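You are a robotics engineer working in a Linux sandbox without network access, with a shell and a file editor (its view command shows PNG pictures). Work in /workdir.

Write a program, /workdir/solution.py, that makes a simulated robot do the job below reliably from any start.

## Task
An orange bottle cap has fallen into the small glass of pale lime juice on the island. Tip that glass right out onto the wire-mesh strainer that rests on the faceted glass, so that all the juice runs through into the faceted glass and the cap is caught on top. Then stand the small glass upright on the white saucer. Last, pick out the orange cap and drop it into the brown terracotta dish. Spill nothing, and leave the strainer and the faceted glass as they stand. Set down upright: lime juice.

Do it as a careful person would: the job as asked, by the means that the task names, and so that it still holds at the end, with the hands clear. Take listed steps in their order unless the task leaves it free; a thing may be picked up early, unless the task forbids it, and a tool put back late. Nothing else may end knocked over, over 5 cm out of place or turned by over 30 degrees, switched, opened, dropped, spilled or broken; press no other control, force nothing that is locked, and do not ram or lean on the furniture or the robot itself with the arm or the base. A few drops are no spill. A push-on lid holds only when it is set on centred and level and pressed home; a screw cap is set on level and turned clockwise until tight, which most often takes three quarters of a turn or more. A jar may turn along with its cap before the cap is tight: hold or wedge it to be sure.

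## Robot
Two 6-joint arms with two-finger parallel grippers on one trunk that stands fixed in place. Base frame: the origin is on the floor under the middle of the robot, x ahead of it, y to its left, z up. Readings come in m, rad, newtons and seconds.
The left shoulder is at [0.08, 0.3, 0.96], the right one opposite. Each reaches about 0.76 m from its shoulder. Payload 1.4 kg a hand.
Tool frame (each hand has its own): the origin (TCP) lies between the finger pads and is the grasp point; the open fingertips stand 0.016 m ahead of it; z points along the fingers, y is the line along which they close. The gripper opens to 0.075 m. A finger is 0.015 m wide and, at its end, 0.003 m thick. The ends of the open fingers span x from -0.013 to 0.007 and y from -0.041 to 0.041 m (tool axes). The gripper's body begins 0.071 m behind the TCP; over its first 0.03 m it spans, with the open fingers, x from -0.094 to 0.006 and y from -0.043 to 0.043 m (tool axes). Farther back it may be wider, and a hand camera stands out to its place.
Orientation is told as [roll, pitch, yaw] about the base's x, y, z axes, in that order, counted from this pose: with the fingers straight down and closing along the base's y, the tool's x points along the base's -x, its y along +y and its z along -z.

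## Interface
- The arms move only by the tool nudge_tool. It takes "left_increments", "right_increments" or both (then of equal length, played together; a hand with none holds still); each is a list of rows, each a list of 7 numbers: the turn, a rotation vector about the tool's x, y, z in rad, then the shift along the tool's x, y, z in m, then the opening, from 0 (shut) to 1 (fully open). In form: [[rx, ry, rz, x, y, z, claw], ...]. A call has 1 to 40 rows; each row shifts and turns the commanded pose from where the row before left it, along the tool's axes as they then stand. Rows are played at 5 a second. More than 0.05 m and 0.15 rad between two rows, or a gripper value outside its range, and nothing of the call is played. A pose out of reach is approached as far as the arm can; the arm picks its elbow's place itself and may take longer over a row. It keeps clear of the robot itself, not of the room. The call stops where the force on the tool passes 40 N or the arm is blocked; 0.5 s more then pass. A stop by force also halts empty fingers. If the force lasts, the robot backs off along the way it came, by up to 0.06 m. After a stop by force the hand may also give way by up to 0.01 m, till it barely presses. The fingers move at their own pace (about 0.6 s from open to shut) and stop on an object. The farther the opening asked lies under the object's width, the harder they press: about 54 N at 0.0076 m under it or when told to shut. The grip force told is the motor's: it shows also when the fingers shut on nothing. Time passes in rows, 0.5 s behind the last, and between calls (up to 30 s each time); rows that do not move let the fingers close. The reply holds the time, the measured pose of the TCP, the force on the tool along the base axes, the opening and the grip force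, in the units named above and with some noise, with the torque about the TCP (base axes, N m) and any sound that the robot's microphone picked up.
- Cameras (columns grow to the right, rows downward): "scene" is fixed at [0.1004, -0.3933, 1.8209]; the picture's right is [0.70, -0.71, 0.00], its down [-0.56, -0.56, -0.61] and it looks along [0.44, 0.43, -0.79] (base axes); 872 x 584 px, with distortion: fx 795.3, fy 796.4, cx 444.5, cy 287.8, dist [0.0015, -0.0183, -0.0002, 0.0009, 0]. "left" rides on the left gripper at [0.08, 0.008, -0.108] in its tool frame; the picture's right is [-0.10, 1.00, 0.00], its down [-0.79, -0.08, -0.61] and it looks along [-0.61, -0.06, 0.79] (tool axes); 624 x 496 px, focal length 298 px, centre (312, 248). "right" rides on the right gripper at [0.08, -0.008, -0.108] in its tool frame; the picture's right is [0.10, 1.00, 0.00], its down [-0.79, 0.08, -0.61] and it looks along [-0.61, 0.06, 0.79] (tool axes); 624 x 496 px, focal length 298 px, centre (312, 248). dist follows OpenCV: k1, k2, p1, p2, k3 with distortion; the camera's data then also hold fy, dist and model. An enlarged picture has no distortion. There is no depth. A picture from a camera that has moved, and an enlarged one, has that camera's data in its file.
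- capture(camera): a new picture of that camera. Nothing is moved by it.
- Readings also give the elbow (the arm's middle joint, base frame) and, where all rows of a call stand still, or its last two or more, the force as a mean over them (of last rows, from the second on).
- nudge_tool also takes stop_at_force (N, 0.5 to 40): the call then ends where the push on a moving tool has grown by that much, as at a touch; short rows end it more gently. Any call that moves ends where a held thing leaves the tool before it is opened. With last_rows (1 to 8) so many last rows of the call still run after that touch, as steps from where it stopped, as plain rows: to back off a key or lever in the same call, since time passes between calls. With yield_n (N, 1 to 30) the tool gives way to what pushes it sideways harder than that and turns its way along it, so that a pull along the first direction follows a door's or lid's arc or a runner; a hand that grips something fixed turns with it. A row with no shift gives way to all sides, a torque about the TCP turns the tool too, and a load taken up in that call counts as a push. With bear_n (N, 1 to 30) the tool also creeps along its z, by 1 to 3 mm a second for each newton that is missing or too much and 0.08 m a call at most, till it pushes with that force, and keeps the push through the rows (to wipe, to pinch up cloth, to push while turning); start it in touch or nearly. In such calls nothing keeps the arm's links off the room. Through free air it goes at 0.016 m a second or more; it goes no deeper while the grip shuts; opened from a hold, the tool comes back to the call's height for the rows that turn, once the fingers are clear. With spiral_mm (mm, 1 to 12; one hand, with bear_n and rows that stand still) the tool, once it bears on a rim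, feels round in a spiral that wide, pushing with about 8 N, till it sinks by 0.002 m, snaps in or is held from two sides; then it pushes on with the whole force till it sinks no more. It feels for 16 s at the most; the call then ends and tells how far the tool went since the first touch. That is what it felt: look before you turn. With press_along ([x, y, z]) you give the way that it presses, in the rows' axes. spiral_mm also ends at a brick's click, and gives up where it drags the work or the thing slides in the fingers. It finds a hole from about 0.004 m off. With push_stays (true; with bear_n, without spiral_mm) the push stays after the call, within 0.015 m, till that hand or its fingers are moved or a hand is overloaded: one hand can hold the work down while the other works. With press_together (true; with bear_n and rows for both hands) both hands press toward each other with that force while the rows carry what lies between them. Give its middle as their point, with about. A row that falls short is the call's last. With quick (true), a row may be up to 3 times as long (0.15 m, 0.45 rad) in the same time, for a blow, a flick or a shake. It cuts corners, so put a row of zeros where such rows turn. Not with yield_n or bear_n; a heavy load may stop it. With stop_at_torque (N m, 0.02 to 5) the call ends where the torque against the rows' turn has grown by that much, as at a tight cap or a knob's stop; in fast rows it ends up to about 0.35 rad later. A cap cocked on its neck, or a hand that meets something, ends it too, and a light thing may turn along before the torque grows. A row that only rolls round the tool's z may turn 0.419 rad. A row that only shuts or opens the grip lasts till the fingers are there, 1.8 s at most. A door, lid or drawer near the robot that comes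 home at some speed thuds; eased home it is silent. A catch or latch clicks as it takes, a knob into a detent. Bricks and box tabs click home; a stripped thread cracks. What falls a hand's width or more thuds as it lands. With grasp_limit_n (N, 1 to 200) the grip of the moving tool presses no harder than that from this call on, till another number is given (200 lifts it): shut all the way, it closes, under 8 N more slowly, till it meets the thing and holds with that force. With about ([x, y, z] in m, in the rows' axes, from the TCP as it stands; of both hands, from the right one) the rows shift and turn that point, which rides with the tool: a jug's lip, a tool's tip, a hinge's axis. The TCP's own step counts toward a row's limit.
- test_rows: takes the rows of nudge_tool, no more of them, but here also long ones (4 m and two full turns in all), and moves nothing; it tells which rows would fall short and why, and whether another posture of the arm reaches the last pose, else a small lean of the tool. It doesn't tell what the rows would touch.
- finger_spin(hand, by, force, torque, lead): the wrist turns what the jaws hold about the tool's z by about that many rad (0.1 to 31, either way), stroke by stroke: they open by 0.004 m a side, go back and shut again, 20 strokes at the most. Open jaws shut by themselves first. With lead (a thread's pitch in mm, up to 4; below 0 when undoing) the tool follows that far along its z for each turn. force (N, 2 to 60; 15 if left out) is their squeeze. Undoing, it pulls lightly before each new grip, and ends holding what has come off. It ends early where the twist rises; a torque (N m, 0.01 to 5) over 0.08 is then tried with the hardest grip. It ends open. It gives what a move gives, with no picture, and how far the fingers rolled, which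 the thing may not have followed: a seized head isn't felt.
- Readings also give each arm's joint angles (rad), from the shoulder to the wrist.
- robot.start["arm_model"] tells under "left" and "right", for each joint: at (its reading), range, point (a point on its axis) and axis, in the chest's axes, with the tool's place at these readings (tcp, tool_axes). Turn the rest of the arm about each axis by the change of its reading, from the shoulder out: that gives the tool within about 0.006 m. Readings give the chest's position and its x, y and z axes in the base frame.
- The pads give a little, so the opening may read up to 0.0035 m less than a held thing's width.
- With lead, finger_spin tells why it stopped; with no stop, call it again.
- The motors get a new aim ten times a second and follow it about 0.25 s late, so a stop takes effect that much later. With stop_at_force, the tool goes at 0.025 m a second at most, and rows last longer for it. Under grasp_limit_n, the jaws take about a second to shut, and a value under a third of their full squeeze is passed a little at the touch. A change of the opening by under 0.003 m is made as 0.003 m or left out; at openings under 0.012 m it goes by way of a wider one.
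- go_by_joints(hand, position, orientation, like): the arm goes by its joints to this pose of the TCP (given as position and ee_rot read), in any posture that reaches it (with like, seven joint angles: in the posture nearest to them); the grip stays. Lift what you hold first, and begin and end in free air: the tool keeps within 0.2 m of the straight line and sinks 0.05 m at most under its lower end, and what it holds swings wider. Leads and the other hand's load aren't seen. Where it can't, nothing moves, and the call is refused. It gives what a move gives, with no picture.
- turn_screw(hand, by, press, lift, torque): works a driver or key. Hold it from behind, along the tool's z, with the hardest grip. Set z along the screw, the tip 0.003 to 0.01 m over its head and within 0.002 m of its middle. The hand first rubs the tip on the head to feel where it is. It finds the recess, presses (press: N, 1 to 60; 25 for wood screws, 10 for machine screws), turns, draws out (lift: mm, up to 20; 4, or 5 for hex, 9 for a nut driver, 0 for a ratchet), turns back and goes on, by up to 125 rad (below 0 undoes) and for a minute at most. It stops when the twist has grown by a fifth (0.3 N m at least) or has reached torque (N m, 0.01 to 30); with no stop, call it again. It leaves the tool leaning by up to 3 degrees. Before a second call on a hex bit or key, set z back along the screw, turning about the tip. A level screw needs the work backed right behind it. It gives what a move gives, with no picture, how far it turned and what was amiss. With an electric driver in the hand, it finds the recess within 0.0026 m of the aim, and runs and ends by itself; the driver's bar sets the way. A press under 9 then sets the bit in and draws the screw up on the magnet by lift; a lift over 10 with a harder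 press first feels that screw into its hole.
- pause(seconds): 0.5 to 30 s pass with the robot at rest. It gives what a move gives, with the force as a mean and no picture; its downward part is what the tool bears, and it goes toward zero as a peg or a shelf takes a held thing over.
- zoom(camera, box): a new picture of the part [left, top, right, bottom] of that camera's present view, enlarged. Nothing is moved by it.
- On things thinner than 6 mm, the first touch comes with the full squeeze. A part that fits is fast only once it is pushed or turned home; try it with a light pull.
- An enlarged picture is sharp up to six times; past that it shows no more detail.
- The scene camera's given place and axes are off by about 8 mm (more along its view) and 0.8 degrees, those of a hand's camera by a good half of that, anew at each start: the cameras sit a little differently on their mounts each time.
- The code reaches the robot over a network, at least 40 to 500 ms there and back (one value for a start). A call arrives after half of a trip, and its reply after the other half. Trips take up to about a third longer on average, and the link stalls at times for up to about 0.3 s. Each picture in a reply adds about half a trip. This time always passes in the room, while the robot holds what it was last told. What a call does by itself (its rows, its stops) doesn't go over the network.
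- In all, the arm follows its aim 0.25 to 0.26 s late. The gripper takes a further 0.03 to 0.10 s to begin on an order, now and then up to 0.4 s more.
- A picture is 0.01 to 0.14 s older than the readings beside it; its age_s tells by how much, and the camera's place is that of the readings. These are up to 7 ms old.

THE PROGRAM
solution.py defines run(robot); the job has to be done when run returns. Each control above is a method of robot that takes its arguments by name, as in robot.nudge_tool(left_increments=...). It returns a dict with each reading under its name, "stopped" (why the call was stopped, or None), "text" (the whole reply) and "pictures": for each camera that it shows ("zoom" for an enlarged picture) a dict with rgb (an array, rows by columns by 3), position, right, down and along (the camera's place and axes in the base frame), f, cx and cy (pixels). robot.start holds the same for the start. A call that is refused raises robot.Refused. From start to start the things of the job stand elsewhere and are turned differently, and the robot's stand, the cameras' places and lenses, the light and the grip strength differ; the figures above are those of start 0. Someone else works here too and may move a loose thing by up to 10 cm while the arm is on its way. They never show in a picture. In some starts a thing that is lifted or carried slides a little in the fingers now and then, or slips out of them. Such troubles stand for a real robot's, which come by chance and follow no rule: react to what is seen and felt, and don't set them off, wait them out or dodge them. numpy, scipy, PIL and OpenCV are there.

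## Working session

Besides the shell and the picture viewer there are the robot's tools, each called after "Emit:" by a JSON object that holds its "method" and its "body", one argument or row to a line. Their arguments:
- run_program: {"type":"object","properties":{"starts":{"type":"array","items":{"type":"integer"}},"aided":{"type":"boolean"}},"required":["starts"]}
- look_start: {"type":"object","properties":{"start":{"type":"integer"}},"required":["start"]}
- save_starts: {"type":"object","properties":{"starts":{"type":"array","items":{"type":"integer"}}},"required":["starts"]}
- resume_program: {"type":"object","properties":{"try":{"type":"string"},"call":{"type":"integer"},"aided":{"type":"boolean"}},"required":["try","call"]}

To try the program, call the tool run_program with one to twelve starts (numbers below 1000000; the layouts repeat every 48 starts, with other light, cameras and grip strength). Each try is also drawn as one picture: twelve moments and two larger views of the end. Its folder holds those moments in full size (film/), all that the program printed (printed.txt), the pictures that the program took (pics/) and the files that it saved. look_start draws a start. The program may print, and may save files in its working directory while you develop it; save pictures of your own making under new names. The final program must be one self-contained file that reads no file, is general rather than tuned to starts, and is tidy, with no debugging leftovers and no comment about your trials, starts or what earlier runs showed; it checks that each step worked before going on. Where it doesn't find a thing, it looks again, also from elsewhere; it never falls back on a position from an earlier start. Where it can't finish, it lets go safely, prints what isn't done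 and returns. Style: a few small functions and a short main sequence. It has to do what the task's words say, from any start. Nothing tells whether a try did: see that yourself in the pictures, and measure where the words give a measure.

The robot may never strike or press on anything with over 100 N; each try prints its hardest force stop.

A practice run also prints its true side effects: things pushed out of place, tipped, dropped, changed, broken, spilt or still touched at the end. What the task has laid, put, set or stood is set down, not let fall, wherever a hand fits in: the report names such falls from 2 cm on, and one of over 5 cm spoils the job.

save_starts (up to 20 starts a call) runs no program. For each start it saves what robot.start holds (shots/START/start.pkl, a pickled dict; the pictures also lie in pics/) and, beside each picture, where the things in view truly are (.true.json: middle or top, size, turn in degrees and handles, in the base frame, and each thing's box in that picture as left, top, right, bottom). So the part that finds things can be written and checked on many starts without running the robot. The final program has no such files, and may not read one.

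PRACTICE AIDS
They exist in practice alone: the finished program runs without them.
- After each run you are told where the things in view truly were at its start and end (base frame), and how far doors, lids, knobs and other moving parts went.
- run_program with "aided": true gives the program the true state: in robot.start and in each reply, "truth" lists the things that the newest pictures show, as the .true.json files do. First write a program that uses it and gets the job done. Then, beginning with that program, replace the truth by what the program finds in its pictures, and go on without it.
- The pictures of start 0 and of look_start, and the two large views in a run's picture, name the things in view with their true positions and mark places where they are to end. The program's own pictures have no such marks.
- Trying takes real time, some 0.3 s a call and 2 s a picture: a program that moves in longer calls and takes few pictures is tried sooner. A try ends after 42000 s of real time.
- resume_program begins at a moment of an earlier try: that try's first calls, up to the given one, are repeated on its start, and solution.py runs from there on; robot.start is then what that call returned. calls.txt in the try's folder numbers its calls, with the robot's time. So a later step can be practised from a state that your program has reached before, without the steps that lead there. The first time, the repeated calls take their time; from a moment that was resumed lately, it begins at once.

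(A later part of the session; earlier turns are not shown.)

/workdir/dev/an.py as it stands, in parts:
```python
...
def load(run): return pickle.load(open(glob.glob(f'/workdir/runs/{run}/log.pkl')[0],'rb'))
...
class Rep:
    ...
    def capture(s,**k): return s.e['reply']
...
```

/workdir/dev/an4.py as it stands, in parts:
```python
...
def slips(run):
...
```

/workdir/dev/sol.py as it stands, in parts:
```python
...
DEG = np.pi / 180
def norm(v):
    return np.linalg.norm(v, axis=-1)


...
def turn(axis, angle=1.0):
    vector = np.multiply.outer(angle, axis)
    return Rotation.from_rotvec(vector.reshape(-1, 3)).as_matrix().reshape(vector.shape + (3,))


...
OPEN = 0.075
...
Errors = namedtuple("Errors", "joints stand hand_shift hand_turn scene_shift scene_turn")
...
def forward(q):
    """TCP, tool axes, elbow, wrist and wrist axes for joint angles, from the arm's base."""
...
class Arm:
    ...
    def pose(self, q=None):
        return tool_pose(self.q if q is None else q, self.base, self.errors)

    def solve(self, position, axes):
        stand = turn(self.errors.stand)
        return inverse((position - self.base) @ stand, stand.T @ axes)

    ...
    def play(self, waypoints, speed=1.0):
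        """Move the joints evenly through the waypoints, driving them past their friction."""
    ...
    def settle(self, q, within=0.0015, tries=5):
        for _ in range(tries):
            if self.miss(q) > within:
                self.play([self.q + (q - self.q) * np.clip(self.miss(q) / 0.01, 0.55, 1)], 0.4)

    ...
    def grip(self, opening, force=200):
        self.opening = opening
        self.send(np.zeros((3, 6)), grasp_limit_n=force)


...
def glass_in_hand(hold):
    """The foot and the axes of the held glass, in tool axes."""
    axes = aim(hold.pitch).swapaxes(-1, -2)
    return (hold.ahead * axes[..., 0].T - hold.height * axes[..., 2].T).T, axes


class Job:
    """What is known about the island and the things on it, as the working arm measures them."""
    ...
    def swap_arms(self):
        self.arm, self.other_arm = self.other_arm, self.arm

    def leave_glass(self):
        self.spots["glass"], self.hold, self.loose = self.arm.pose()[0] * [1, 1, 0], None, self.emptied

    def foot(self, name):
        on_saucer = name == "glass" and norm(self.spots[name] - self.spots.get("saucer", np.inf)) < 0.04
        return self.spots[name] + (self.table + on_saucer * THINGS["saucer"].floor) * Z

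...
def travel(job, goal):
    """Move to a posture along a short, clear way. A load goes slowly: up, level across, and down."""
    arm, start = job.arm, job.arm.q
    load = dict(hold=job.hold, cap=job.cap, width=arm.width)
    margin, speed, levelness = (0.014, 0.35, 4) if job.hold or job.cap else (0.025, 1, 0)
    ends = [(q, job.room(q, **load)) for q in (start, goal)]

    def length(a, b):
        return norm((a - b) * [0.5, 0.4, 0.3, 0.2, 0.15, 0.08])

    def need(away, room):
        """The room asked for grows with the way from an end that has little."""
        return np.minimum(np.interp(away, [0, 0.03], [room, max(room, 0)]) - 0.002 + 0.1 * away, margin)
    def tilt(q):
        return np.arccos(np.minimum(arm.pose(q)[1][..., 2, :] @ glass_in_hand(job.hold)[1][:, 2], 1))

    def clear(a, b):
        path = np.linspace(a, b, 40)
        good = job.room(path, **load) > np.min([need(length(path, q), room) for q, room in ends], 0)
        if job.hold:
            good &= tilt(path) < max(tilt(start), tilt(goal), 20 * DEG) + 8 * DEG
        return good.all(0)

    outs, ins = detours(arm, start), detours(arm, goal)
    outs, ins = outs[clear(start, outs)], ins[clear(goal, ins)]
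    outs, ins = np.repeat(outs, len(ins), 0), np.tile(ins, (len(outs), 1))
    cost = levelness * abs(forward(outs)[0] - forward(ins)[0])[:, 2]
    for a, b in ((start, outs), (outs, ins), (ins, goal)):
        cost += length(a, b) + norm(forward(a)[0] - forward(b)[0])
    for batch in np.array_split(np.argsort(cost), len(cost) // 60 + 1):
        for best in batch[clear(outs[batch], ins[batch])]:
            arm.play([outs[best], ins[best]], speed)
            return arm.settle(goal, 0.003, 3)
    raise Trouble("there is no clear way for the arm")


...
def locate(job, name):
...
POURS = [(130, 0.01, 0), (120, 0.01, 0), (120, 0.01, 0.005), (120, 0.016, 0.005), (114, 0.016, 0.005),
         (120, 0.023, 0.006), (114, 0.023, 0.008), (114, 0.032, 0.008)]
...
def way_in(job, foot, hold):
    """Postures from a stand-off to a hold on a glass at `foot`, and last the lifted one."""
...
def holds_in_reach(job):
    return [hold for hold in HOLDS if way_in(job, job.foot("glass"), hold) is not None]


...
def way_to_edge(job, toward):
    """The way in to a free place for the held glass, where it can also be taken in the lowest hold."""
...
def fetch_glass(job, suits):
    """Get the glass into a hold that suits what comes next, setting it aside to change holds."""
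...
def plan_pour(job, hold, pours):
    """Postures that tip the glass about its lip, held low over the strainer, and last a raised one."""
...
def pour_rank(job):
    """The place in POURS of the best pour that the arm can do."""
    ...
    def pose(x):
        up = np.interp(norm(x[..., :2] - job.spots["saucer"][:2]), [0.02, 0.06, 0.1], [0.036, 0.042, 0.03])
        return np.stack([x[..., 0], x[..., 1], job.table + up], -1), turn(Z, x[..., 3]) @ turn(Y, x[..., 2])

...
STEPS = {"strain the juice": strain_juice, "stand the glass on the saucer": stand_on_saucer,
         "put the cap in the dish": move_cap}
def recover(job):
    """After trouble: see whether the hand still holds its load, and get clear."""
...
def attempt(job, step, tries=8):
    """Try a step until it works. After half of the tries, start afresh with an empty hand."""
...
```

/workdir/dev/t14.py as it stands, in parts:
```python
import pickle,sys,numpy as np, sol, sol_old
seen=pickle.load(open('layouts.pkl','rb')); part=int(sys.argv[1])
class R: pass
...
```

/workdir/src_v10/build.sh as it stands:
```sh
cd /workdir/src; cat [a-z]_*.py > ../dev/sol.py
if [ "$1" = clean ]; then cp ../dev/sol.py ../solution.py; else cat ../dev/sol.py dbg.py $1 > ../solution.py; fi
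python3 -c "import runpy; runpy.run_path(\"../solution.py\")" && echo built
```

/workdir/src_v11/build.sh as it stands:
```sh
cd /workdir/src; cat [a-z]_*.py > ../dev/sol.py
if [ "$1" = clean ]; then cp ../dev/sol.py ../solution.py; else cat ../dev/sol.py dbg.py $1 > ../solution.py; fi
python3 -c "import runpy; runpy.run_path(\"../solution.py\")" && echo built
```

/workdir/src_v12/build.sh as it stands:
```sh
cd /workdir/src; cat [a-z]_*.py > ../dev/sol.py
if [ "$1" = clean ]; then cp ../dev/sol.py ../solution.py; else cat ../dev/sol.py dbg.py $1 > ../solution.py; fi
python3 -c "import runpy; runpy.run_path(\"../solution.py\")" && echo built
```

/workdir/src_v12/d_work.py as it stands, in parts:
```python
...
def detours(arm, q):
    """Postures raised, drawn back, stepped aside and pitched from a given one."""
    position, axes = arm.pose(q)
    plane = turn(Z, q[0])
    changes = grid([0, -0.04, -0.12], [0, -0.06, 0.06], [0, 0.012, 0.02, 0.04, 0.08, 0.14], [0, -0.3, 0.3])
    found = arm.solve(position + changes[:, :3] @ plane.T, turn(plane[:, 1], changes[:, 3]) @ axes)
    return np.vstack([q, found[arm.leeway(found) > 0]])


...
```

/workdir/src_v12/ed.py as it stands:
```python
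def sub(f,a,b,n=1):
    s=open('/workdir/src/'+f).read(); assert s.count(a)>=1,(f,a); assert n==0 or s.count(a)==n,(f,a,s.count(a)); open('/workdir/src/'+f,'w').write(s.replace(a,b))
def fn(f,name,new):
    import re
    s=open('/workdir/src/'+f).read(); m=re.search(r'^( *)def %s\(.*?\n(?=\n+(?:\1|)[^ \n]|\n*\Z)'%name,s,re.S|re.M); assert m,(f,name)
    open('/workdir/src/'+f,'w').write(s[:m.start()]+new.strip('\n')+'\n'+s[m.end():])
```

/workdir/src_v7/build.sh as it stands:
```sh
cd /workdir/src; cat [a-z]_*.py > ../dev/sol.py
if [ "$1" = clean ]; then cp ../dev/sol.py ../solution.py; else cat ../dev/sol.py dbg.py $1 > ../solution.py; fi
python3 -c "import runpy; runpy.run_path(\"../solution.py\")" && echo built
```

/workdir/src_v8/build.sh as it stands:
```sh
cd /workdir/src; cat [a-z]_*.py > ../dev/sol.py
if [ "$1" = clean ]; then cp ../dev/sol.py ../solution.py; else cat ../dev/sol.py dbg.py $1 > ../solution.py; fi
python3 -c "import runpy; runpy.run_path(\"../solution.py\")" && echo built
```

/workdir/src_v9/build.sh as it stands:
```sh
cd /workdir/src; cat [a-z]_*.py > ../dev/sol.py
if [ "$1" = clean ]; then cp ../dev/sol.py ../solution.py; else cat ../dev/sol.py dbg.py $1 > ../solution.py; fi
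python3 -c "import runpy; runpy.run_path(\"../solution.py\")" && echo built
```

View /workdir/runs/075_start1161/film.png

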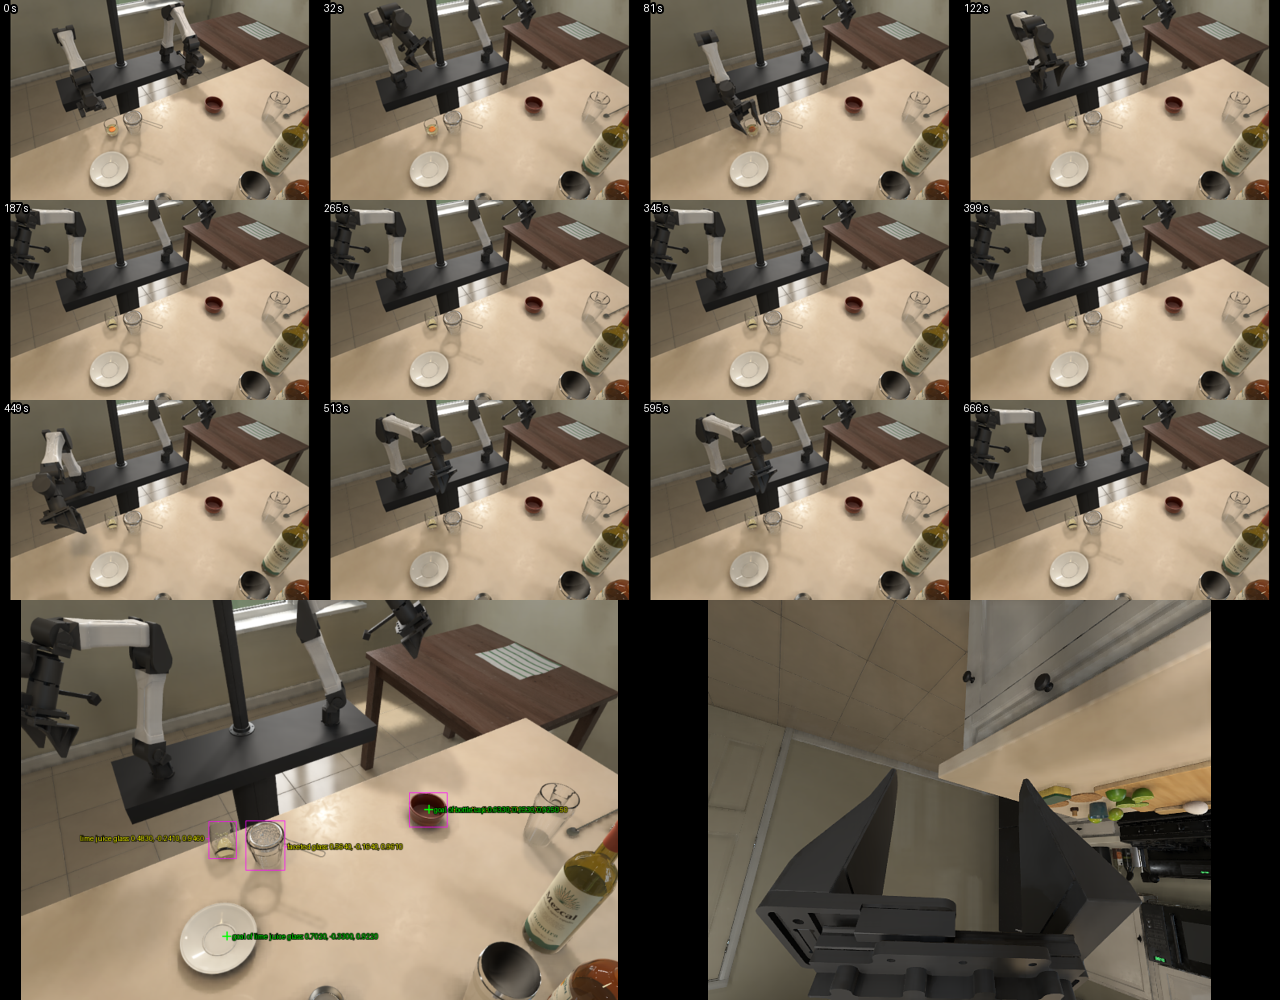

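```bash
cd /workdir; cat src/peek.py src/slip.py src/mkres.py; cat > solution.py <<'E'
import numpy as np
from scipy.spatial.transform import Rotation
def run(robot):
    s=robot.start; A=Rotation.from_euler("xyz",s['right_ee_rot']).as_matrix()*[-1,1,-1]
    print(s['right_position'],'pitch %.1f roll %.1f'%(np.degrees(np.arcsin(-A[2,2])),np.degrees(np.arcsin(A[2,1]))),s['right_width'],s['right_grip_force'])
    print([l for l in s['text'].split('\n') if not l.startswith(('left','right','chest'))])
    for t in robot.capture(camera='scene')['truth']:
        if t['name'] in('lime juice glass','bottle cap'): print(t['name'],t['centre'],t['tilt'])
E
```

```text
def _run(robot):
    job=Job(robot); arm=job.arm
    P(arm.width, arm.pose()[0]*1e3, arm.pose()[1].round(2).tolist(), {k:(v['centre'],v['yaw'],v['tilt']) for k,v in TR.items() if 'cap' in k or 'strainer' in k})
    View(arm,'scene').zoom(np.array([0.57,0.025,1.01]),0.06); View(arm,'right').zoom(arm.pose()[0]+0.01*arm.pose()[1][:,2],0.05)
    arm.opening=arm.width; arm.grip(0,10)
    P(arm.width, arm.pose()[0]*1e3, {k:(v['centre'],v['yaw'],v['tilt']) for k,v in TR.items() if 'cap' in k or 'strainer' in k})
    View(arm,'scene').zoom(np.array([0.57,0.025,1.01]),0.06); View(arm,'right').zoom(arm.pose()[0]+0.01*arm.pose()[1][:,2],0.05)
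CNT=[0]
def lifts(job):
    while CNT[0]<3:
        CNT[0]+=1
        fetch_glass(job,lambda h:True); arm=job.arm
        p,R=arm.pose(); arm.play([arm.solve(p+[-0.01,0,0.05],R)],0.35); arm.play([arm.q-np.eye(6)[0]*0.25],0.35); arm.play([arm.q+np.eye(6)[0]*0.25],0.35)
        withdraw(job); set_down(job,job.pickup)
STEPS.clear(); STEPS['lifts']=lifts
attempt.__defaults__=(3,)
# usage: mkres.py bodyfile run:call ...   -> builds solution.py that restores the job and runs body(job)
import sys,pickle,base64,os
os.system('sh /workdir/src/build.sh'); sys.path.insert(0,'/workdir/dev')
from an import *
S=[]
for a in sys.argv[2:]:
    run,n=a.split(':'); L=load(run); i=[k for k,e in enumerate(L) if e['n']==int(n)][0]
    k=max(k for k in range(i+1) if 'right_position' in L[k]['reply'])
    S.append((np.r_[L[k]['reply']['right_position'],L[k]['reply']['left_position']],L[min(i+1,len(L)-1)]['state'],int(n),pickle.dumps([e for e in L[:i+1] if e['call']=='capture' and e['kw']['camera']=='scene' and 'look_around' in e['stack']][-1]['reply'])))
open('/workdir/solution.py','a').write('''
import base64
STATES=pickle.loads(base64.b64decode(%r))
%s
def _run(robot):
    job=Job(robot); here=np.r_[robot.start['right_position'],robot.start['left_position']]
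    _,st,NCALL[0],SC=min(STATES,key=lambda s:norm(s[0]-here)); d,side,arms=pickle.loads(st); vars(job).update(d)
    for s,v in arms.items():
        a=job.arms[s]; vars(a).update(v); a.errors=Errors(*a.errors); a.read(robot.start)
    job.arm=job.arms[side]; job.scene=View(type('A',(Arm,),{})(type('R',(),{'start':robot.start,'capture':lambda s,**k:pickle.loads(SC)})(),side),'scene'); job.other_arm=job.arms['left' if side=='right' else 'right']; job.cap=job.cap and Cap(*job.cap); job.hold=job.hold and Hold(*job.hold); body(job)
'''%(base64.b64encode(pickle.dumps(S)),open(sys.argv[1]).read()))
```

Emit:
{"method": "resume_program", "body": {
  "try": "075_start1161",
  "call": 45,
  "aided": true
}}

```text
start 1161: the program ran to its end; ended at 92 s after 1 calls; force stops 0; side effects: lime glass is still touched; picture: runs/076_start1161/film.png
truly, at the start (base frame, m): lime juice glass middle [0.532, -0.257, 0.952], turned -90.0 degrees; faceted glass middle [0.564, -0.164, 0.961], turned -82.0 degrees; salt saucer top [0.702, -0.33, 0.922], turned 92.0 degrees; bottle cap middle [0.532, -0.257, 0.933], turned -90.0 degrees; terracotta dish middle [0.633, 0.253, 0.935], turned 30.0 degrees; tea strainer middle [0.603, -0.134, 1.007], turned -143.0 degrees; saucer middle [0.702, -0.33, 0.926], turned 92.0 degrees; right middle island unit door middle [0.5, -0.201, 0.508], turned to 0.0 degrees (shut 0.0, open 108.0)
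truly, at the end (base frame, m): lime juice glass middle [0.523, -0.28, 0.969], turned -102.0 degrees; faceted glass middle [0.564, -0.164, 0.961], turned -82.0 degrees; salt saucer top [0.702, -0.33, 0.922], turned 92.0 degrees; terracotta dish middle [0.633, 0.253, 0.935], turned 30.0 degrees; tea strainer middle [0.603, -0.134, 1.007], turned -143.0 degrees; saucer middle [0.702, -0.33, 0.926], turned 92.0 degrees; shaker strainer top middle [0.939, -0.222, 0.953], turned -90.0 degrees; shaker cap middle [0.939, -0.222, 1.001], turned -90.0 degrees; martini glass middle [0.945, -0.396, 0.998], turned 70.0 degrees
truly, parts that move: right middle island unit door turns from 0 (shut) to 108 (open) degrees: 0 at the start, 0 to 0 on the way, 0 at the end; right island unit drawer slides from 0 (shut) to 475 (open) mm: 0 at the start, 0 to 0 on the way, 0 at the end
[0.523, -0.2792, 0.9574] pitch 11.6 roll 0.3 0.0578 25.6
['t: 91.3']
lime juice glass [0.523, -0.28, 0.969] 1
```

Emit:
{"method": "resume_program", "body": {
  "try": "075_start1161",
  "call": 46,
  "aided": true
}}

```text
start 1161: the program ran to its end; ended at 95 s after 1 calls; force stops 0; side effects: lime glass tipped; spilled 27 ml or g; something was spilt; picture: runs/077_start1161/film.png
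truly, at the start (base frame, m): lime juice glass middle [0.532, -0.257, 0.952], turned -90.0 degrees; faceted glass middle [0.564, -0.164, 0.961], turned -82.0 degrees; salt saucer top [0.702, -0.33, 0.922], turned 92.0 degrees; bottle cap middle [0.532, -0.257, 0.933], turned -90.0 degrees; terracotta dish middle [0.633, 0.253, 0.935], turned 30.0 degrees; tea strainer middle [0.603, -0.134, 1.007], turned -143.0 degrees; saucer middle [0.702, -0.33, 0.926], turned 92.0 degrees; right middle island unit door middle [0.5, -0.201, 0.508], turned to 0.0 degrees (shut 0.0, open 108.0)
truly, at the end (base frame, m): lime juice glass middle [0.482, -0.243, 0.946], turned -82.0 degrees; faceted glass middle [0.564, -0.164, 0.961], turned -82.0 degrees; salt saucer top [0.702, -0.33, 0.922], turned 92.0 degrees; terracotta dish middle [0.633, 0.253, 0.935], turned 30.0 degrees; tea strainer middle [0.603, -0.134, 1.007], turned -143.0 degrees; saucer middle [0.702, -0.33, 0.926], turned 92.0 degrees; shaker cap middle [0.939, -0.222, 1.001], turned -90.0 degrees; shaker strainer top middle [0.939, -0.222, 0.953], turned -90.0 degrees; martini glass middle [0.945, -0.396, 0.998], turned 70.0 degrees
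truly, parts that move: right middle island unit door turns from 0 (shut) to 108 (open) degrees: 0 at the start, 0 to 0 on the way, 0 at the end
[0.5361, -0.279, 1.0218] pitch 21.6 roll 0.5 0.0543 0.1
['t: 94.8', 'heard: thud', 'stopped in row 8 (right hand): the held thing left the tool; the commanded pose is now the measured one']
lime juice glass [0.481, -0.246, 0.946] 78
```

```bash
cd /workdir/src; cat > fall.py <<'E'
def falls(job):
    arm=job.arm; k=int(abs(TR['faceted glass']['centre'][2]*1000)+abs(TR['faceted glass']['centre'][0]*1000))%2
    for h in (0.03,0.045,0.06,0.08,0.10):
        fetch_glass(job,lambda h:True)
        p,R=arm.pose(job.pickup[-2]); q=arm.solve(p+h*Z,turn(R[:,1],k*10*DEG)@R); arm.play([q],0.35); arm.settle(q)
        arm.grip(arm.width+0.004); job.leave_glass(); arm.robot.pause(seconds=1); arm.robot.capture(camera='scene')
        g=TR['lime juice glass']; print('tilt',k*10,'h',h,'->',g['tilt'],end='; ')
        if g['tilt']>20: return
        arm.grip(OPEN); recover(job); locate(job,'glass')
STEPS.clear(); STEPS['falls']=falls
attempt.__defaults__=(2,)
E
sh build.sh fall.py
```

```text
built
```

Emit:
{"method": "run_program", "body": {
  "starts": [1161,1160,1159,1158,1156,1155],
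  "aided": true
}}

```text
start 1161: the program ran to its end; ended at 223 s after 145 calls; force stops 0; side effects: liqueur/cap on the floor; lime glass broken; spilled 36 ml or g; lime glass was dropped, not set down; something was spilt; picture: runs/078_start1161/film.png
truly, at the start (base frame, m): lime juice glass middle [0.532, -0.257, 0.952], turned -90.0 degrees; faceted glass middle [0.564, -0.164, 0.961], turned -82.0 degrees; salt saucer top [0.702, -0.33, 0.922], turned 92.0 degrees; bottle cap middle [0.532, -0.257, 0.933], turned -90.0 degrees; terracotta dish middle [0.633, 0.253, 0.935], turned 30.0 degrees; tea strainer middle [0.603, -0.134, 1.007], turned -143.0 degrees; saucer middle [0.702, -0.33, 0.926], turned 92.0 degrees; right middle island unit door middle [0.5, -0.201, 0.508], turned to 0.0 degrees (shut 0.0, open 108.0)
truly, at the end (base frame, m): 
truly, parts that move: right middle island unit door turns from 0 (shut) to 108 (open) degrees: 0 at the start, 0 to 0 on the way, 0 at the end
tilt 10 h 0.03 -> 0; tilt 10 h 0.045 -> 0; tilt 10 h 0.06 -> 0; tilt 10 h 0.08 -> 60;

start 1160: the program ran to its end; ended at 318 s after 154 calls; force stops 0; side effects: lime glass tipped; liqueur/cap on the floor; spilled 30 ml or g; lime glass was dropped, not set down; something was spilt; picture: runs/078_start1160/film.png
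truly, at the start (base frame, m): lime juice glass middle [0.534, -0.251, 0.961], turned -90.0 degrees; faceted glass middle [0.608, -0.048, 0.97], turned -8.0 degrees; salt saucer top [0.706, -0.238, 0.931], turned -92.0 degrees; bottle cap middle [0.534, -0.251, 0.943], turned -90.0 degrees; terracotta dish middle [0.614, 0.23, 0.944], turned 76.0 degrees; saucer middle [0.706, -0.238, 0.935], turned -92.0 degrees; tea strainer middle [0.59, -0.003, 1.016], turned -69.0 degrees; right middle island unit door middle [0.503, -0.196, 0.517], turned to 0.0 degrees (shut 0.0, open 108.0)
truly, at the end (base frame, m): lime juice glass middle [0.475, -0.275, 0.955], turned -72.0 degrees; faceted glass middle [0.608, -0.048, 0.97], turned -8.0 degrees; salt saucer top [0.706, -0.238, 0.931], turned -92.0 degrees; bottle cap middle [-0.618, -1.268, 0.021], turned -123.0 degrees; terracotta dish middle [0.614, 0.23, 0.944], turned 76.0 degrees; saucer middle [0.706, -0.238, 0.935], turned -92.0 degrees; tea strainer middle [0.59, -0.003, 1.016], turned -69.0 degrees; shaker cap middle [0.941, -0.217, 1.011], turned -90.0 degrees; shaker strainer top middle [0.941, -0.216, 0.962], turned -90.0 degrees; martini glass middle [0.947, -0.391, 1.008], turned 70.0 degrees
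truly, parts that move: right middle island unit door turns from 0 (shut) to 108 (open) degrees: 0 at the start, 0 to 0 on the way, 0 at the end
tilt 0 h 0.03 -> 0; tilt 0 h 0.045 -> 0; tilt 0 h 0.06 -> 0; tilt 0 h 0.08 -> 0; tilt 0 h 0.1 -> 78;

start 1159: the program ran to its end; ended at 263 s after 166 calls; force stops 0; side effects: lime glass was dropped, not set down; picture: runs/078_start1159/film.png
truly, at the start (base frame, m): lime juice glass middle [0.556, -0.275, 0.962], turned -88.0 degrees; faceted glass middle [0.571, -0.023, 0.971], turned -132.0 degrees; salt saucer top [0.683, -0.237, 0.932], turned 99.0 degrees; terracotta dish middle [0.618, 0.17, 0.946], turned -73.0 degrees; saucer middle [0.683, -0.237, 0.936], turned 99.0 degrees; tea strainer middle [0.618, -0.034, 1.017], turned 168.0 degrees; right middle island unit door middle [0.523, -0.22, 0.518], turned to 0.0 degrees (shut 0.0, open 108.0)
truly, at the end (base frame, m): lime juice glass middle [0.549, -0.277, 0.962], turned -89.0 degrees; faceted glass middle [0.571, -0.023, 0.971], turned -132.0 degrees; salt saucer top [0.683, -0.237, 0.932], turned 99.0 degrees; terracotta dish middle [0.618, 0.17, 0.946], turned -73.0 degrees
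truly, parts that move: right middle island unit door turns from 0 (shut) to 108 (open) degrees: 0 at the start, 0 to 0 on the way, 0 at the end
tilt 0 h 0.03 -> 0; tilt 0 h 0.045 -> 0; tilt 0 h 0.06 -> 0; tilt 0 h 0.08 -> 0; tilt 0 h 0.1 -> 0;

start 1158: the program ran to its end; ended at 147 s after 81 calls; force stops 0; side effects: lime glass tipped; liqueur/cap on the floor; spilled 31 ml or g; lime glass is still touched; lime glass was dropped, not set down; something was spilt; picture: runs/078_start1158/film.png
truly, at the start (base frame, m): lime juice glass middle [0.447, -0.291, 0.961], turned -88.0 degrees; faceted glass middle [0.415, -0.159, 0.97], turned -143.0 degrees; salt saucer top [0.625, -0.424, 0.932], turned -2.0 degrees; bottle cap middle [0.447, -0.291, 0.943], turned -88.0 degrees; terracotta dish middle [0.545, 0.096, 0.945], turned 128.0 degrees; tea strainer middle [0.459, -0.179, 1.017], turned 157.0 degrees; saucer middle [0.625, -0.424, 0.935], turned -2.0 degrees; top left island unit drawer middle [0.594, 0.493, 0.788], slid to 0.0 (shut 0.0, open 0.475); pint glass middle [0.729, 0.416, 1.0], turned -88.0 degrees
truly, at the end (base frame, m): lime juice glass middle [0.346, -0.28, 0.952], turned -97.0 degrees; faceted glass middle [0.415, -0.159, 0.97], turned -143.0 degrees; salt saucer top [0.625, -0.424, 0.932], turned -2.0 degrees; terracotta dish middle [0.545, 0.096, 0.945], turned 128.0 degrees; tea strainer middle [0.459, -0.179, 1.017], turned 157.0 degrees; saucer middle [0.625, -0.424, 0.935], turned -2.0 degrees; shaker cap middle [0.853, -0.248, 1.011], turned -88.0 degrees; shaker strainer top middle [0.853, -0.248, 0.963], turned -88.0 degrees; martini glass middle [0.863, -0.422, 1.008], turned 72.0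 degrees
truly, parts that move: top left island unit drawer slides from 0 (shut) to 475 (open) mm: 0 at the start, 0 to 0 on the way, 0 at the end; right island unit drawer slides from 0 (shut) to 475 (open) mm: 0 at the start, 0 to 0 on the way, 0 at the end; right middle island unit door turns from 0 (shut) to 108 (open) degrees: 0 at the start, 0 to 0 on the way, 0 at the end
tilt 10 h 0.03 -> 0; tilt 10 h 0.045 -> 113;

start 1156: the program ran to its end; ended at 153 s after 90 calls; force stops 0; side effects: lime glass tipped; liqueur/cap on the floor; spilled 23 ml or g; something was spilt; picture: runs/078_start1156/film.png
truly, at the start (base frame, m): lime juice glass middle [0.463, -0.22, 0.953], turned -91.0 degrees; faceted glass middle [0.429, 0.024, 0.962], turned -100.0 degrees; salt saucer top [0.607, -0.333, 0.923], turned 6.0 degrees; terracotta dish middle [0.437, 0.164, 0.937], turned -61.0 degrees; saucer middle [0.607, -0.333, 0.927], turned 6.0 degrees; tea strainer middle [0.474, 0.041, 1.008], turned -160.0 degrees; right middle island unit door middle [0.433, -0.163, 0.509], turned to 0.0 degrees (shut 0.0, open 108.0); left middle island unit door middle [0.44, 0.125, 0.509], turned to 0.0 degrees (shut 0.0, open 108.0); top left island unit drawer middle [0.649, 0.556, 0.779], slid to 0.0 (shut 0.0, open 0.475); right island unit drawer middle [0.621, -0.604, 0.78], slid to 0.0 (shut 0.0, open 0.475)
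truly, at the end (base frame, m): lime juice glass middle [0.407, -0.244, 0.947], turned -79.0 degrees; faceted glass middle [0.429, 0.024, 0.962], turned -100.0 degrees; salt saucer top [0.607, -0.333, 0.923], turned 6.0 degrees; terracotta dish middle [0.437, 0.164, 0.937], turned -61.0 degrees; saucer middle [0.607, -0.333, 0.927], turned 6.0 degrees; tea strainer middle [0.474, 0.041, 1.008], turned -160.0 degrees; shaker cap middle [0.871, -0.197, 1.003], turned -91.0 degrees; shaker strainer top middle [0.871, -0.197, 0.954], turned -91.0 degrees; martini glass middle [0.871, -0.372, 1.0], turned 69.0 degrees
truly, parts that move: right middle island unit door turns from 0 (shut) to 108 (open) degrees: 0 at the start, 0 to 0 on the way, 0 at the end; left middle island unit door turns from 0 (shut) to 108 (open) degrees: 0 at the start, 0 to 0 on the way, 0 at the end; top left island unit drawer slides from 0 (shut) to 475 (open) mm: 0 at the start, 0 to 0 on the way, 0 at the end; right island unit drawer slides from 0 (shut) to 475 (open) mm: 0 at the start, 0 to 0 on the way, 0 at the end
tilt 10 h 0.03 -> 0; tilt 10 h 0.045 -> 78;

start 1155: the program ran to its end; ended at 141 s after 89 calls; force stops 0; side effects: lime glass tipped; liqueur/cap on the floor; spilled 24 ml or g; something was spilt; picture: runs/078_start1155/film.png
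truly, at the start (base frame, m): lime juice glass middle [0.49, -0.249, 0.955], turned -85.0 degrees; faceted glass middle [0.493, -0.134, 0.964], turned -33.0 degrees; salt saucer top [0.664, -0.144, 0.925], turned 175.0 degrees; bottle cap middle [0.49, -0.249, 0.937], turned -85.0 degrees; terracotta dish middle [0.559, 0.127, 0.939], turned 146.0 degrees; tea strainer middle [0.496, -0.086, 1.011], turned -93.0 degrees; saucer middle [0.664, -0.144, 0.929], turned 175.0 degrees; right middle island unit door middle [0.454, -0.196, 0.512], turned to 0.0 degrees (shut 0.0, open 108.0); top left island unit drawer middle [0.59, 0.543, 0.782], slid to 0.0 (shut 0.0, open 0.475)
truly, at the end (base frame, m): lime juice glass middle [0.427, -0.231, 0.949], turned -77.0 degrees; faceted glass middle [0.493, -0.134, 0.964], turned -33.0 degrees; salt saucer top [0.664, -0.144, 0.925], turned 175.0 degrees; bottle cap middle [0.127, -0.219, 0.018], turned -112.0 degrees; terracotta dish middle [0.559, 0.127, 0.939], turned 146.0 degrees; tea strainer middle [0.496, -0.086, 1.011], turned -93.0 degrees; saucer middle [0.664, -0.144, 0.929], turned 175.0 degrees; shaker cap middle [0.893, -0.182, 1.005], turned -85.0 degrees; shaker strainer top middle [0.893, -0.181, 0.956], turned -85.0 degrees; martini glass middle [0.913, -0.355, 1.002], turned 75.0 degrees
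truly, parts that move: right middle island unit door turns from 0 (shut) to 108 (open) degrees: 0 at the start, 0 to 0 on the way, 0 at the end; top left island unit drawer slides from 0 (shut) to 475 (open) mm: 0 at the start, 0 to 0 on the way, 0 at the end
tilt 10 h 0.03 -> 0; tilt 10 h 0.045 -> 78;
```

```bash
cd /workdir/src; sh build.sh >/dev/null; cp ../dev/sol.py ../dev/sol_old.py; PYTHONPATH=. python3 - <<'E'
from ed import *
sub('d_work.py','''    """Move to a posture along a short, clear way. A load goes slowly: up, level across, and down."""''','''    """Move to a posture along a short, clear way. A load goes slowly: straight up, level across, and
    straight down. The glass is kept upright, so that it lands on its foot if it slips."""''')
sub('d_work.py','margin, speed, levelness =','margin, speed, care =')
sub('d_work.py','''    cost = levelness * abs(forward(outs)[0] - forward(ins)[0])[:, 2]
    for a, b in ((start, outs), (outs, ins), (ins, goal)):
        cost += length(a, b) + norm(forward(a)[0] - forward(b)[0])
''','''    cost = 2 * (tilt(outs) + tilt(ins)) if job.hold else 0
    for a, b, astray in ((start, outs, X + Y), (outs, ins, Z), (ins, goal, X + Y)):
        step = forward(b)[0] - forward(a)[0]
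        cost += length(a, b) + norm(step) + care * norm(step * astray)
''')
E
sh build.sh; cd ../dev; cat > t15.py <<'E'
from an import *
import sol, sol_old
part=int(sys.argv[1]); seen=pickle.load(open('layouts.pkl','rb'))
class R: pass
class Done(Exception): pass
for k in sorted(seen)[part::2]:
    run,d,errs,reply=seen[k]; out=[]
    for S in (sol_old,sol):
        r=R(); r.start=reply; j=S.Job(r); vars(j).update({a:(dict(b) if a=='spots' else b) for a,b in d.items()})
        for a in (j.arm,j.other_arm): a.errors=S.Errors(*errs[a.side])
        if S.pour_rank(j)>5: j.swap_arms()
        arm=j.arm; rank=max(S.pour_rank(j),1)
        hold=next((h for h in S.holds_in_reach(j) if S.plan_pour(j,h,S.POURS[:rank+1]) is not None),None)
        if hold is None: out.append('none'); continue
        j.pickup=S.way_in(j,j.foot('glass'),hold); j.hold=hold; del j.spots['glass']; arm.width=0.058
        q=S.way_to_edge(j,j.foot('strainer'))[-1]; arm.motors=arm.motors+q-arm.q; arm.motors=arm.motors+q-arm.q
        pour=S.plan_pour(j,hold,S.POURS[:rank+3]); W=[]
        def play(w,s=1): W.extend(w); raise Done
        arm.play=play
        try: S.travel(j,pour[0])
        except Done: pass
        except S.Trouble: out.append('NO WAY'); continue
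        o=''; p0=arm.pose()[0]
        for w in [*W,pour[0]]:
            p,A=arm.pose(w); o+=' (xy%3d z%3d t%2d)'%(norm((p-p0)[:2])*1e3,(p-p0)[2]*1e3,np.arccos(min(A[2]@S.glass_in_hand(hold)[1][:,2],1))/DEG)
        out.append(o)
    print('%2d'%k,out[0][:34],'|',out[1],flush=True)
E
export OMP_NUM_THREADS=1; (python3 t15.py 0 > s1.txt & python3 t15.py 1 > s2.txt; wait); cat s1.txt s2.txt | sort -n
```

```text
built
 0  (xy  0 z 80 t17) (xy 64 z103 t19) |  (xy  0 z 79 t 0) (xy 64 z115 t20) (xy 64 z103 t19)
 1  (xy  0 z 80 t 0) (xy 98 z103 t20) |  (xy  0 z 80 t 0) (xy 98 z103 t20) (xy 98 z103 t20)
 2  (xy 60 z 80 t17) (xy161 z103 t19) |  (xy  0 z 80 t 0) (xy161 z103 t19) (xy161 z103 t19)
 3  (xy 60 z139 t17) (xy 93 z143 t20) |  (xy  0 z139 t 0) (xy164 z103 t19) (xy164 z103 t19)
 4  (xy  0 z 79 t 0) (xy 85 z103 t20) |  (xy  0 z 79 t 0) (xy 85 z103 t20) (xy 85 z103 t20)
 5  (xy  0 z 79 t 0) (xy172 z103 t19) |  (xy  0 z 79 t 0) (xy172 z103 t19) (xy172 z103 t19)
 6  (xy 59 z 79 t17) (xy 81 z103 t19) |  (xy  0 z 80 t 0) (xy 81 z115 t19) (xy 81 z103 t19)
 7  (xy  0 z 79 t 0) (xy 95 z103 t19) |  (xy  0 z 79 t 0) (xy 95 z103 t19) (xy 95 z103 t19)
 8  (xy  0 z 79 t 0) (xy101 z103 t20) |  (xy  0 z 79 t 0) (xy101 z103 t20) (xy101 z103 t20)
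 9  (xy  0 z 79 t17) (xy 82 z103 t20) |  (xy  0 z 79 t 0) (xy 82 z115 t20) (xy 82 z103 t20)
10  (xy 59 z139 t 0) (xy 97 z143 t20) |  (xy  0 z139 t 0) (xy168 z103 t19) (xy168 z103 t19)
11  (xy 60 z 79 t17) (xy135 z103 t19) |  (xy  0 z 79 t 0) (xy135 z103 t19) (xy135 z103 t19)
12  (xy  0 z139 t 0) (xy 71 z143 t19) |  (xy  0 z 80 t 0) (xy103 z115 t20) (xy103 z103 t19)
13  (xy 60 z 80 t17) (xy143 z103 t20) |  (xy  0 z 79 t 0) (xy143 z103 t20) (xy143 z103 t20)
14  (xy 59 z 79 t17) (xy 76 z103 t19) |  (xy  0 z 79 t 0) (xy 76 z115 t19) (xy 76 z103 t19)
15 none | none
16  (xy 40 z 79 t17) (xy 73 z103 t20) |  (xy  0 z 79 t 0) (xy 73 z115 t19) (xy 73 z103 t20)
17  (xy 60 z139 t 0) (xy181 z143 t19) |  (xy  0 z139 t 0) (xy253 z123 t20) (xy253 z103 t20)
18  (xy 59 z140 t 0) (xy184 z143 t19) |  (xy  0 z139 t 0) (xy256 z115 t19) (xy256 z103 t19)
19  (xy  0 z 80 t 0) (xy 86 z102 t20) |  (xy  0 z 80 t 0) (xy 86 z102 t20) (xy 86 z102 t20)
20  (xy  0 z 80 t17) (xy 87 z103 t19) |  (xy  0 z 79 t 0) (xy 87 z115 t19) (xy 87 z103 t19)
21  (xy 59 z139 t17) (xy108 z143 t19) |  (xy  0 z139 t 0) (xy172 z123 t20) (xy172 z103 t19)
22  (xy  0 z 79 t 0) (xy 73 z103 t20) |  (xy  0 z 79 t 0) (xy113 z115 t19) (xy113 z103 t19)
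23  (xy  0 z 80 t 0) (xy164 z108 t19) |  (xy  0 z 80 t 0) (xy164 z108 t19) (xy164 z108 t19)
24  (xy  0 z 80 t 0) (xy146 z102 t19) |  (xy  0 z 80 t 0) (xy146 z102 t19) (xy146 z102 t19)
25  (xy 59 z140 t17) (xy109 z143 t20) |  (xy  0 z140 t 0) (xy180 z103 t19) (xy180 z103 t19)
26  (xy  0 z 80 t 0) (xy130 z103 t19) |  (xy  0 z 80 t 0) (xy130 z103 t19) (xy130 z103 t19)
28  (xy 59 z139 t 0) (xy 93 z143 t20) |  (xy  0 z139 t 0) (xy164 z103 t20) (xy164 z103 t20)
29  (xy 60 z139 t 0) (xy 94 z143 t26) |  (xy  0 z 80 t 0) (xy165 z103 t19) (xy165 z103 t20)
33  (xy 60 z140 t 0) (xy121 z143 t20) |  (xy  0 z140 t 0) (xy148 z123 t19) (xy148 z103 t20)
35  (xy 60 z 79 t17) (xy146 z103 t19) |  (xy  0 z 79 t 0) (xy146 z115 t20) (xy146 z103 t19)
36  (xy 60 z139 t 0) (xy106 z143 t19) |  (xy  0 z139 t 0) (xy176 z123 t19) (xy176 z103 t20)
37  (xy  0 z 79 t 0) (xy 98 z103 t20) |  (xy  0 z 79 t 0) (xy 98 z103 t20) (xy 98 z103 t20)
38  (xy 60 z 79 t17) (xy102 z103 t19) |  (xy  0 z 79 t 0) (xy102 z115 t19) (xy102 z103 t20)
39  (xy 59 z 80 t17) (xy150 z103 t19) |  (xy  0 z 80 t 0) (xy150 z103 t19) (xy150 z103 t19)
40  (xy 59 z 79 t17) (xy151 z103 t20) |  (xy  0 z 79 t 0) (xy151 z103 t20) (xy151 z103 t20)
43  (xy  0 z 79 t 0) (xy142 z108 t19) |  (xy  0 z 79 t 0) (xy142 z108 t19) (xy142 z108 t19)
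44  (xy  0 z140 t 0) (xy 79 z143 t19) |  (xy  0 z 79 t 0) (xy117 z115 t20) (xy117 z103 t19)
45  (xy  0 z 79 t17) (xy102 z103 t19) |  (xy  0 z 80 t 0) (xy102 z103 t19) (xy102 z103 t19)
46  (xy  0 z 80 t 0) (xy 75 z103 t20) |  (xy  0 z 80 t 0) (xy 75 z103 t19) (xy 75 z103 t19)
47  (xy 60 z 79 t17) (xy 96 z103 t20) |  (xy  0 z 79 t 0) (xy157 z115 t20) (xy157 z103 t20)
```

```bash
cd /workdir/src; PYTHONPATH=. python3 - <<'E'
from ed import *
sub('d_work.py','0.04, 0.08, 0.14]','0.04, 0.08, 0.11, 0.14]')
E
sh build.sh
```

```text
built
```

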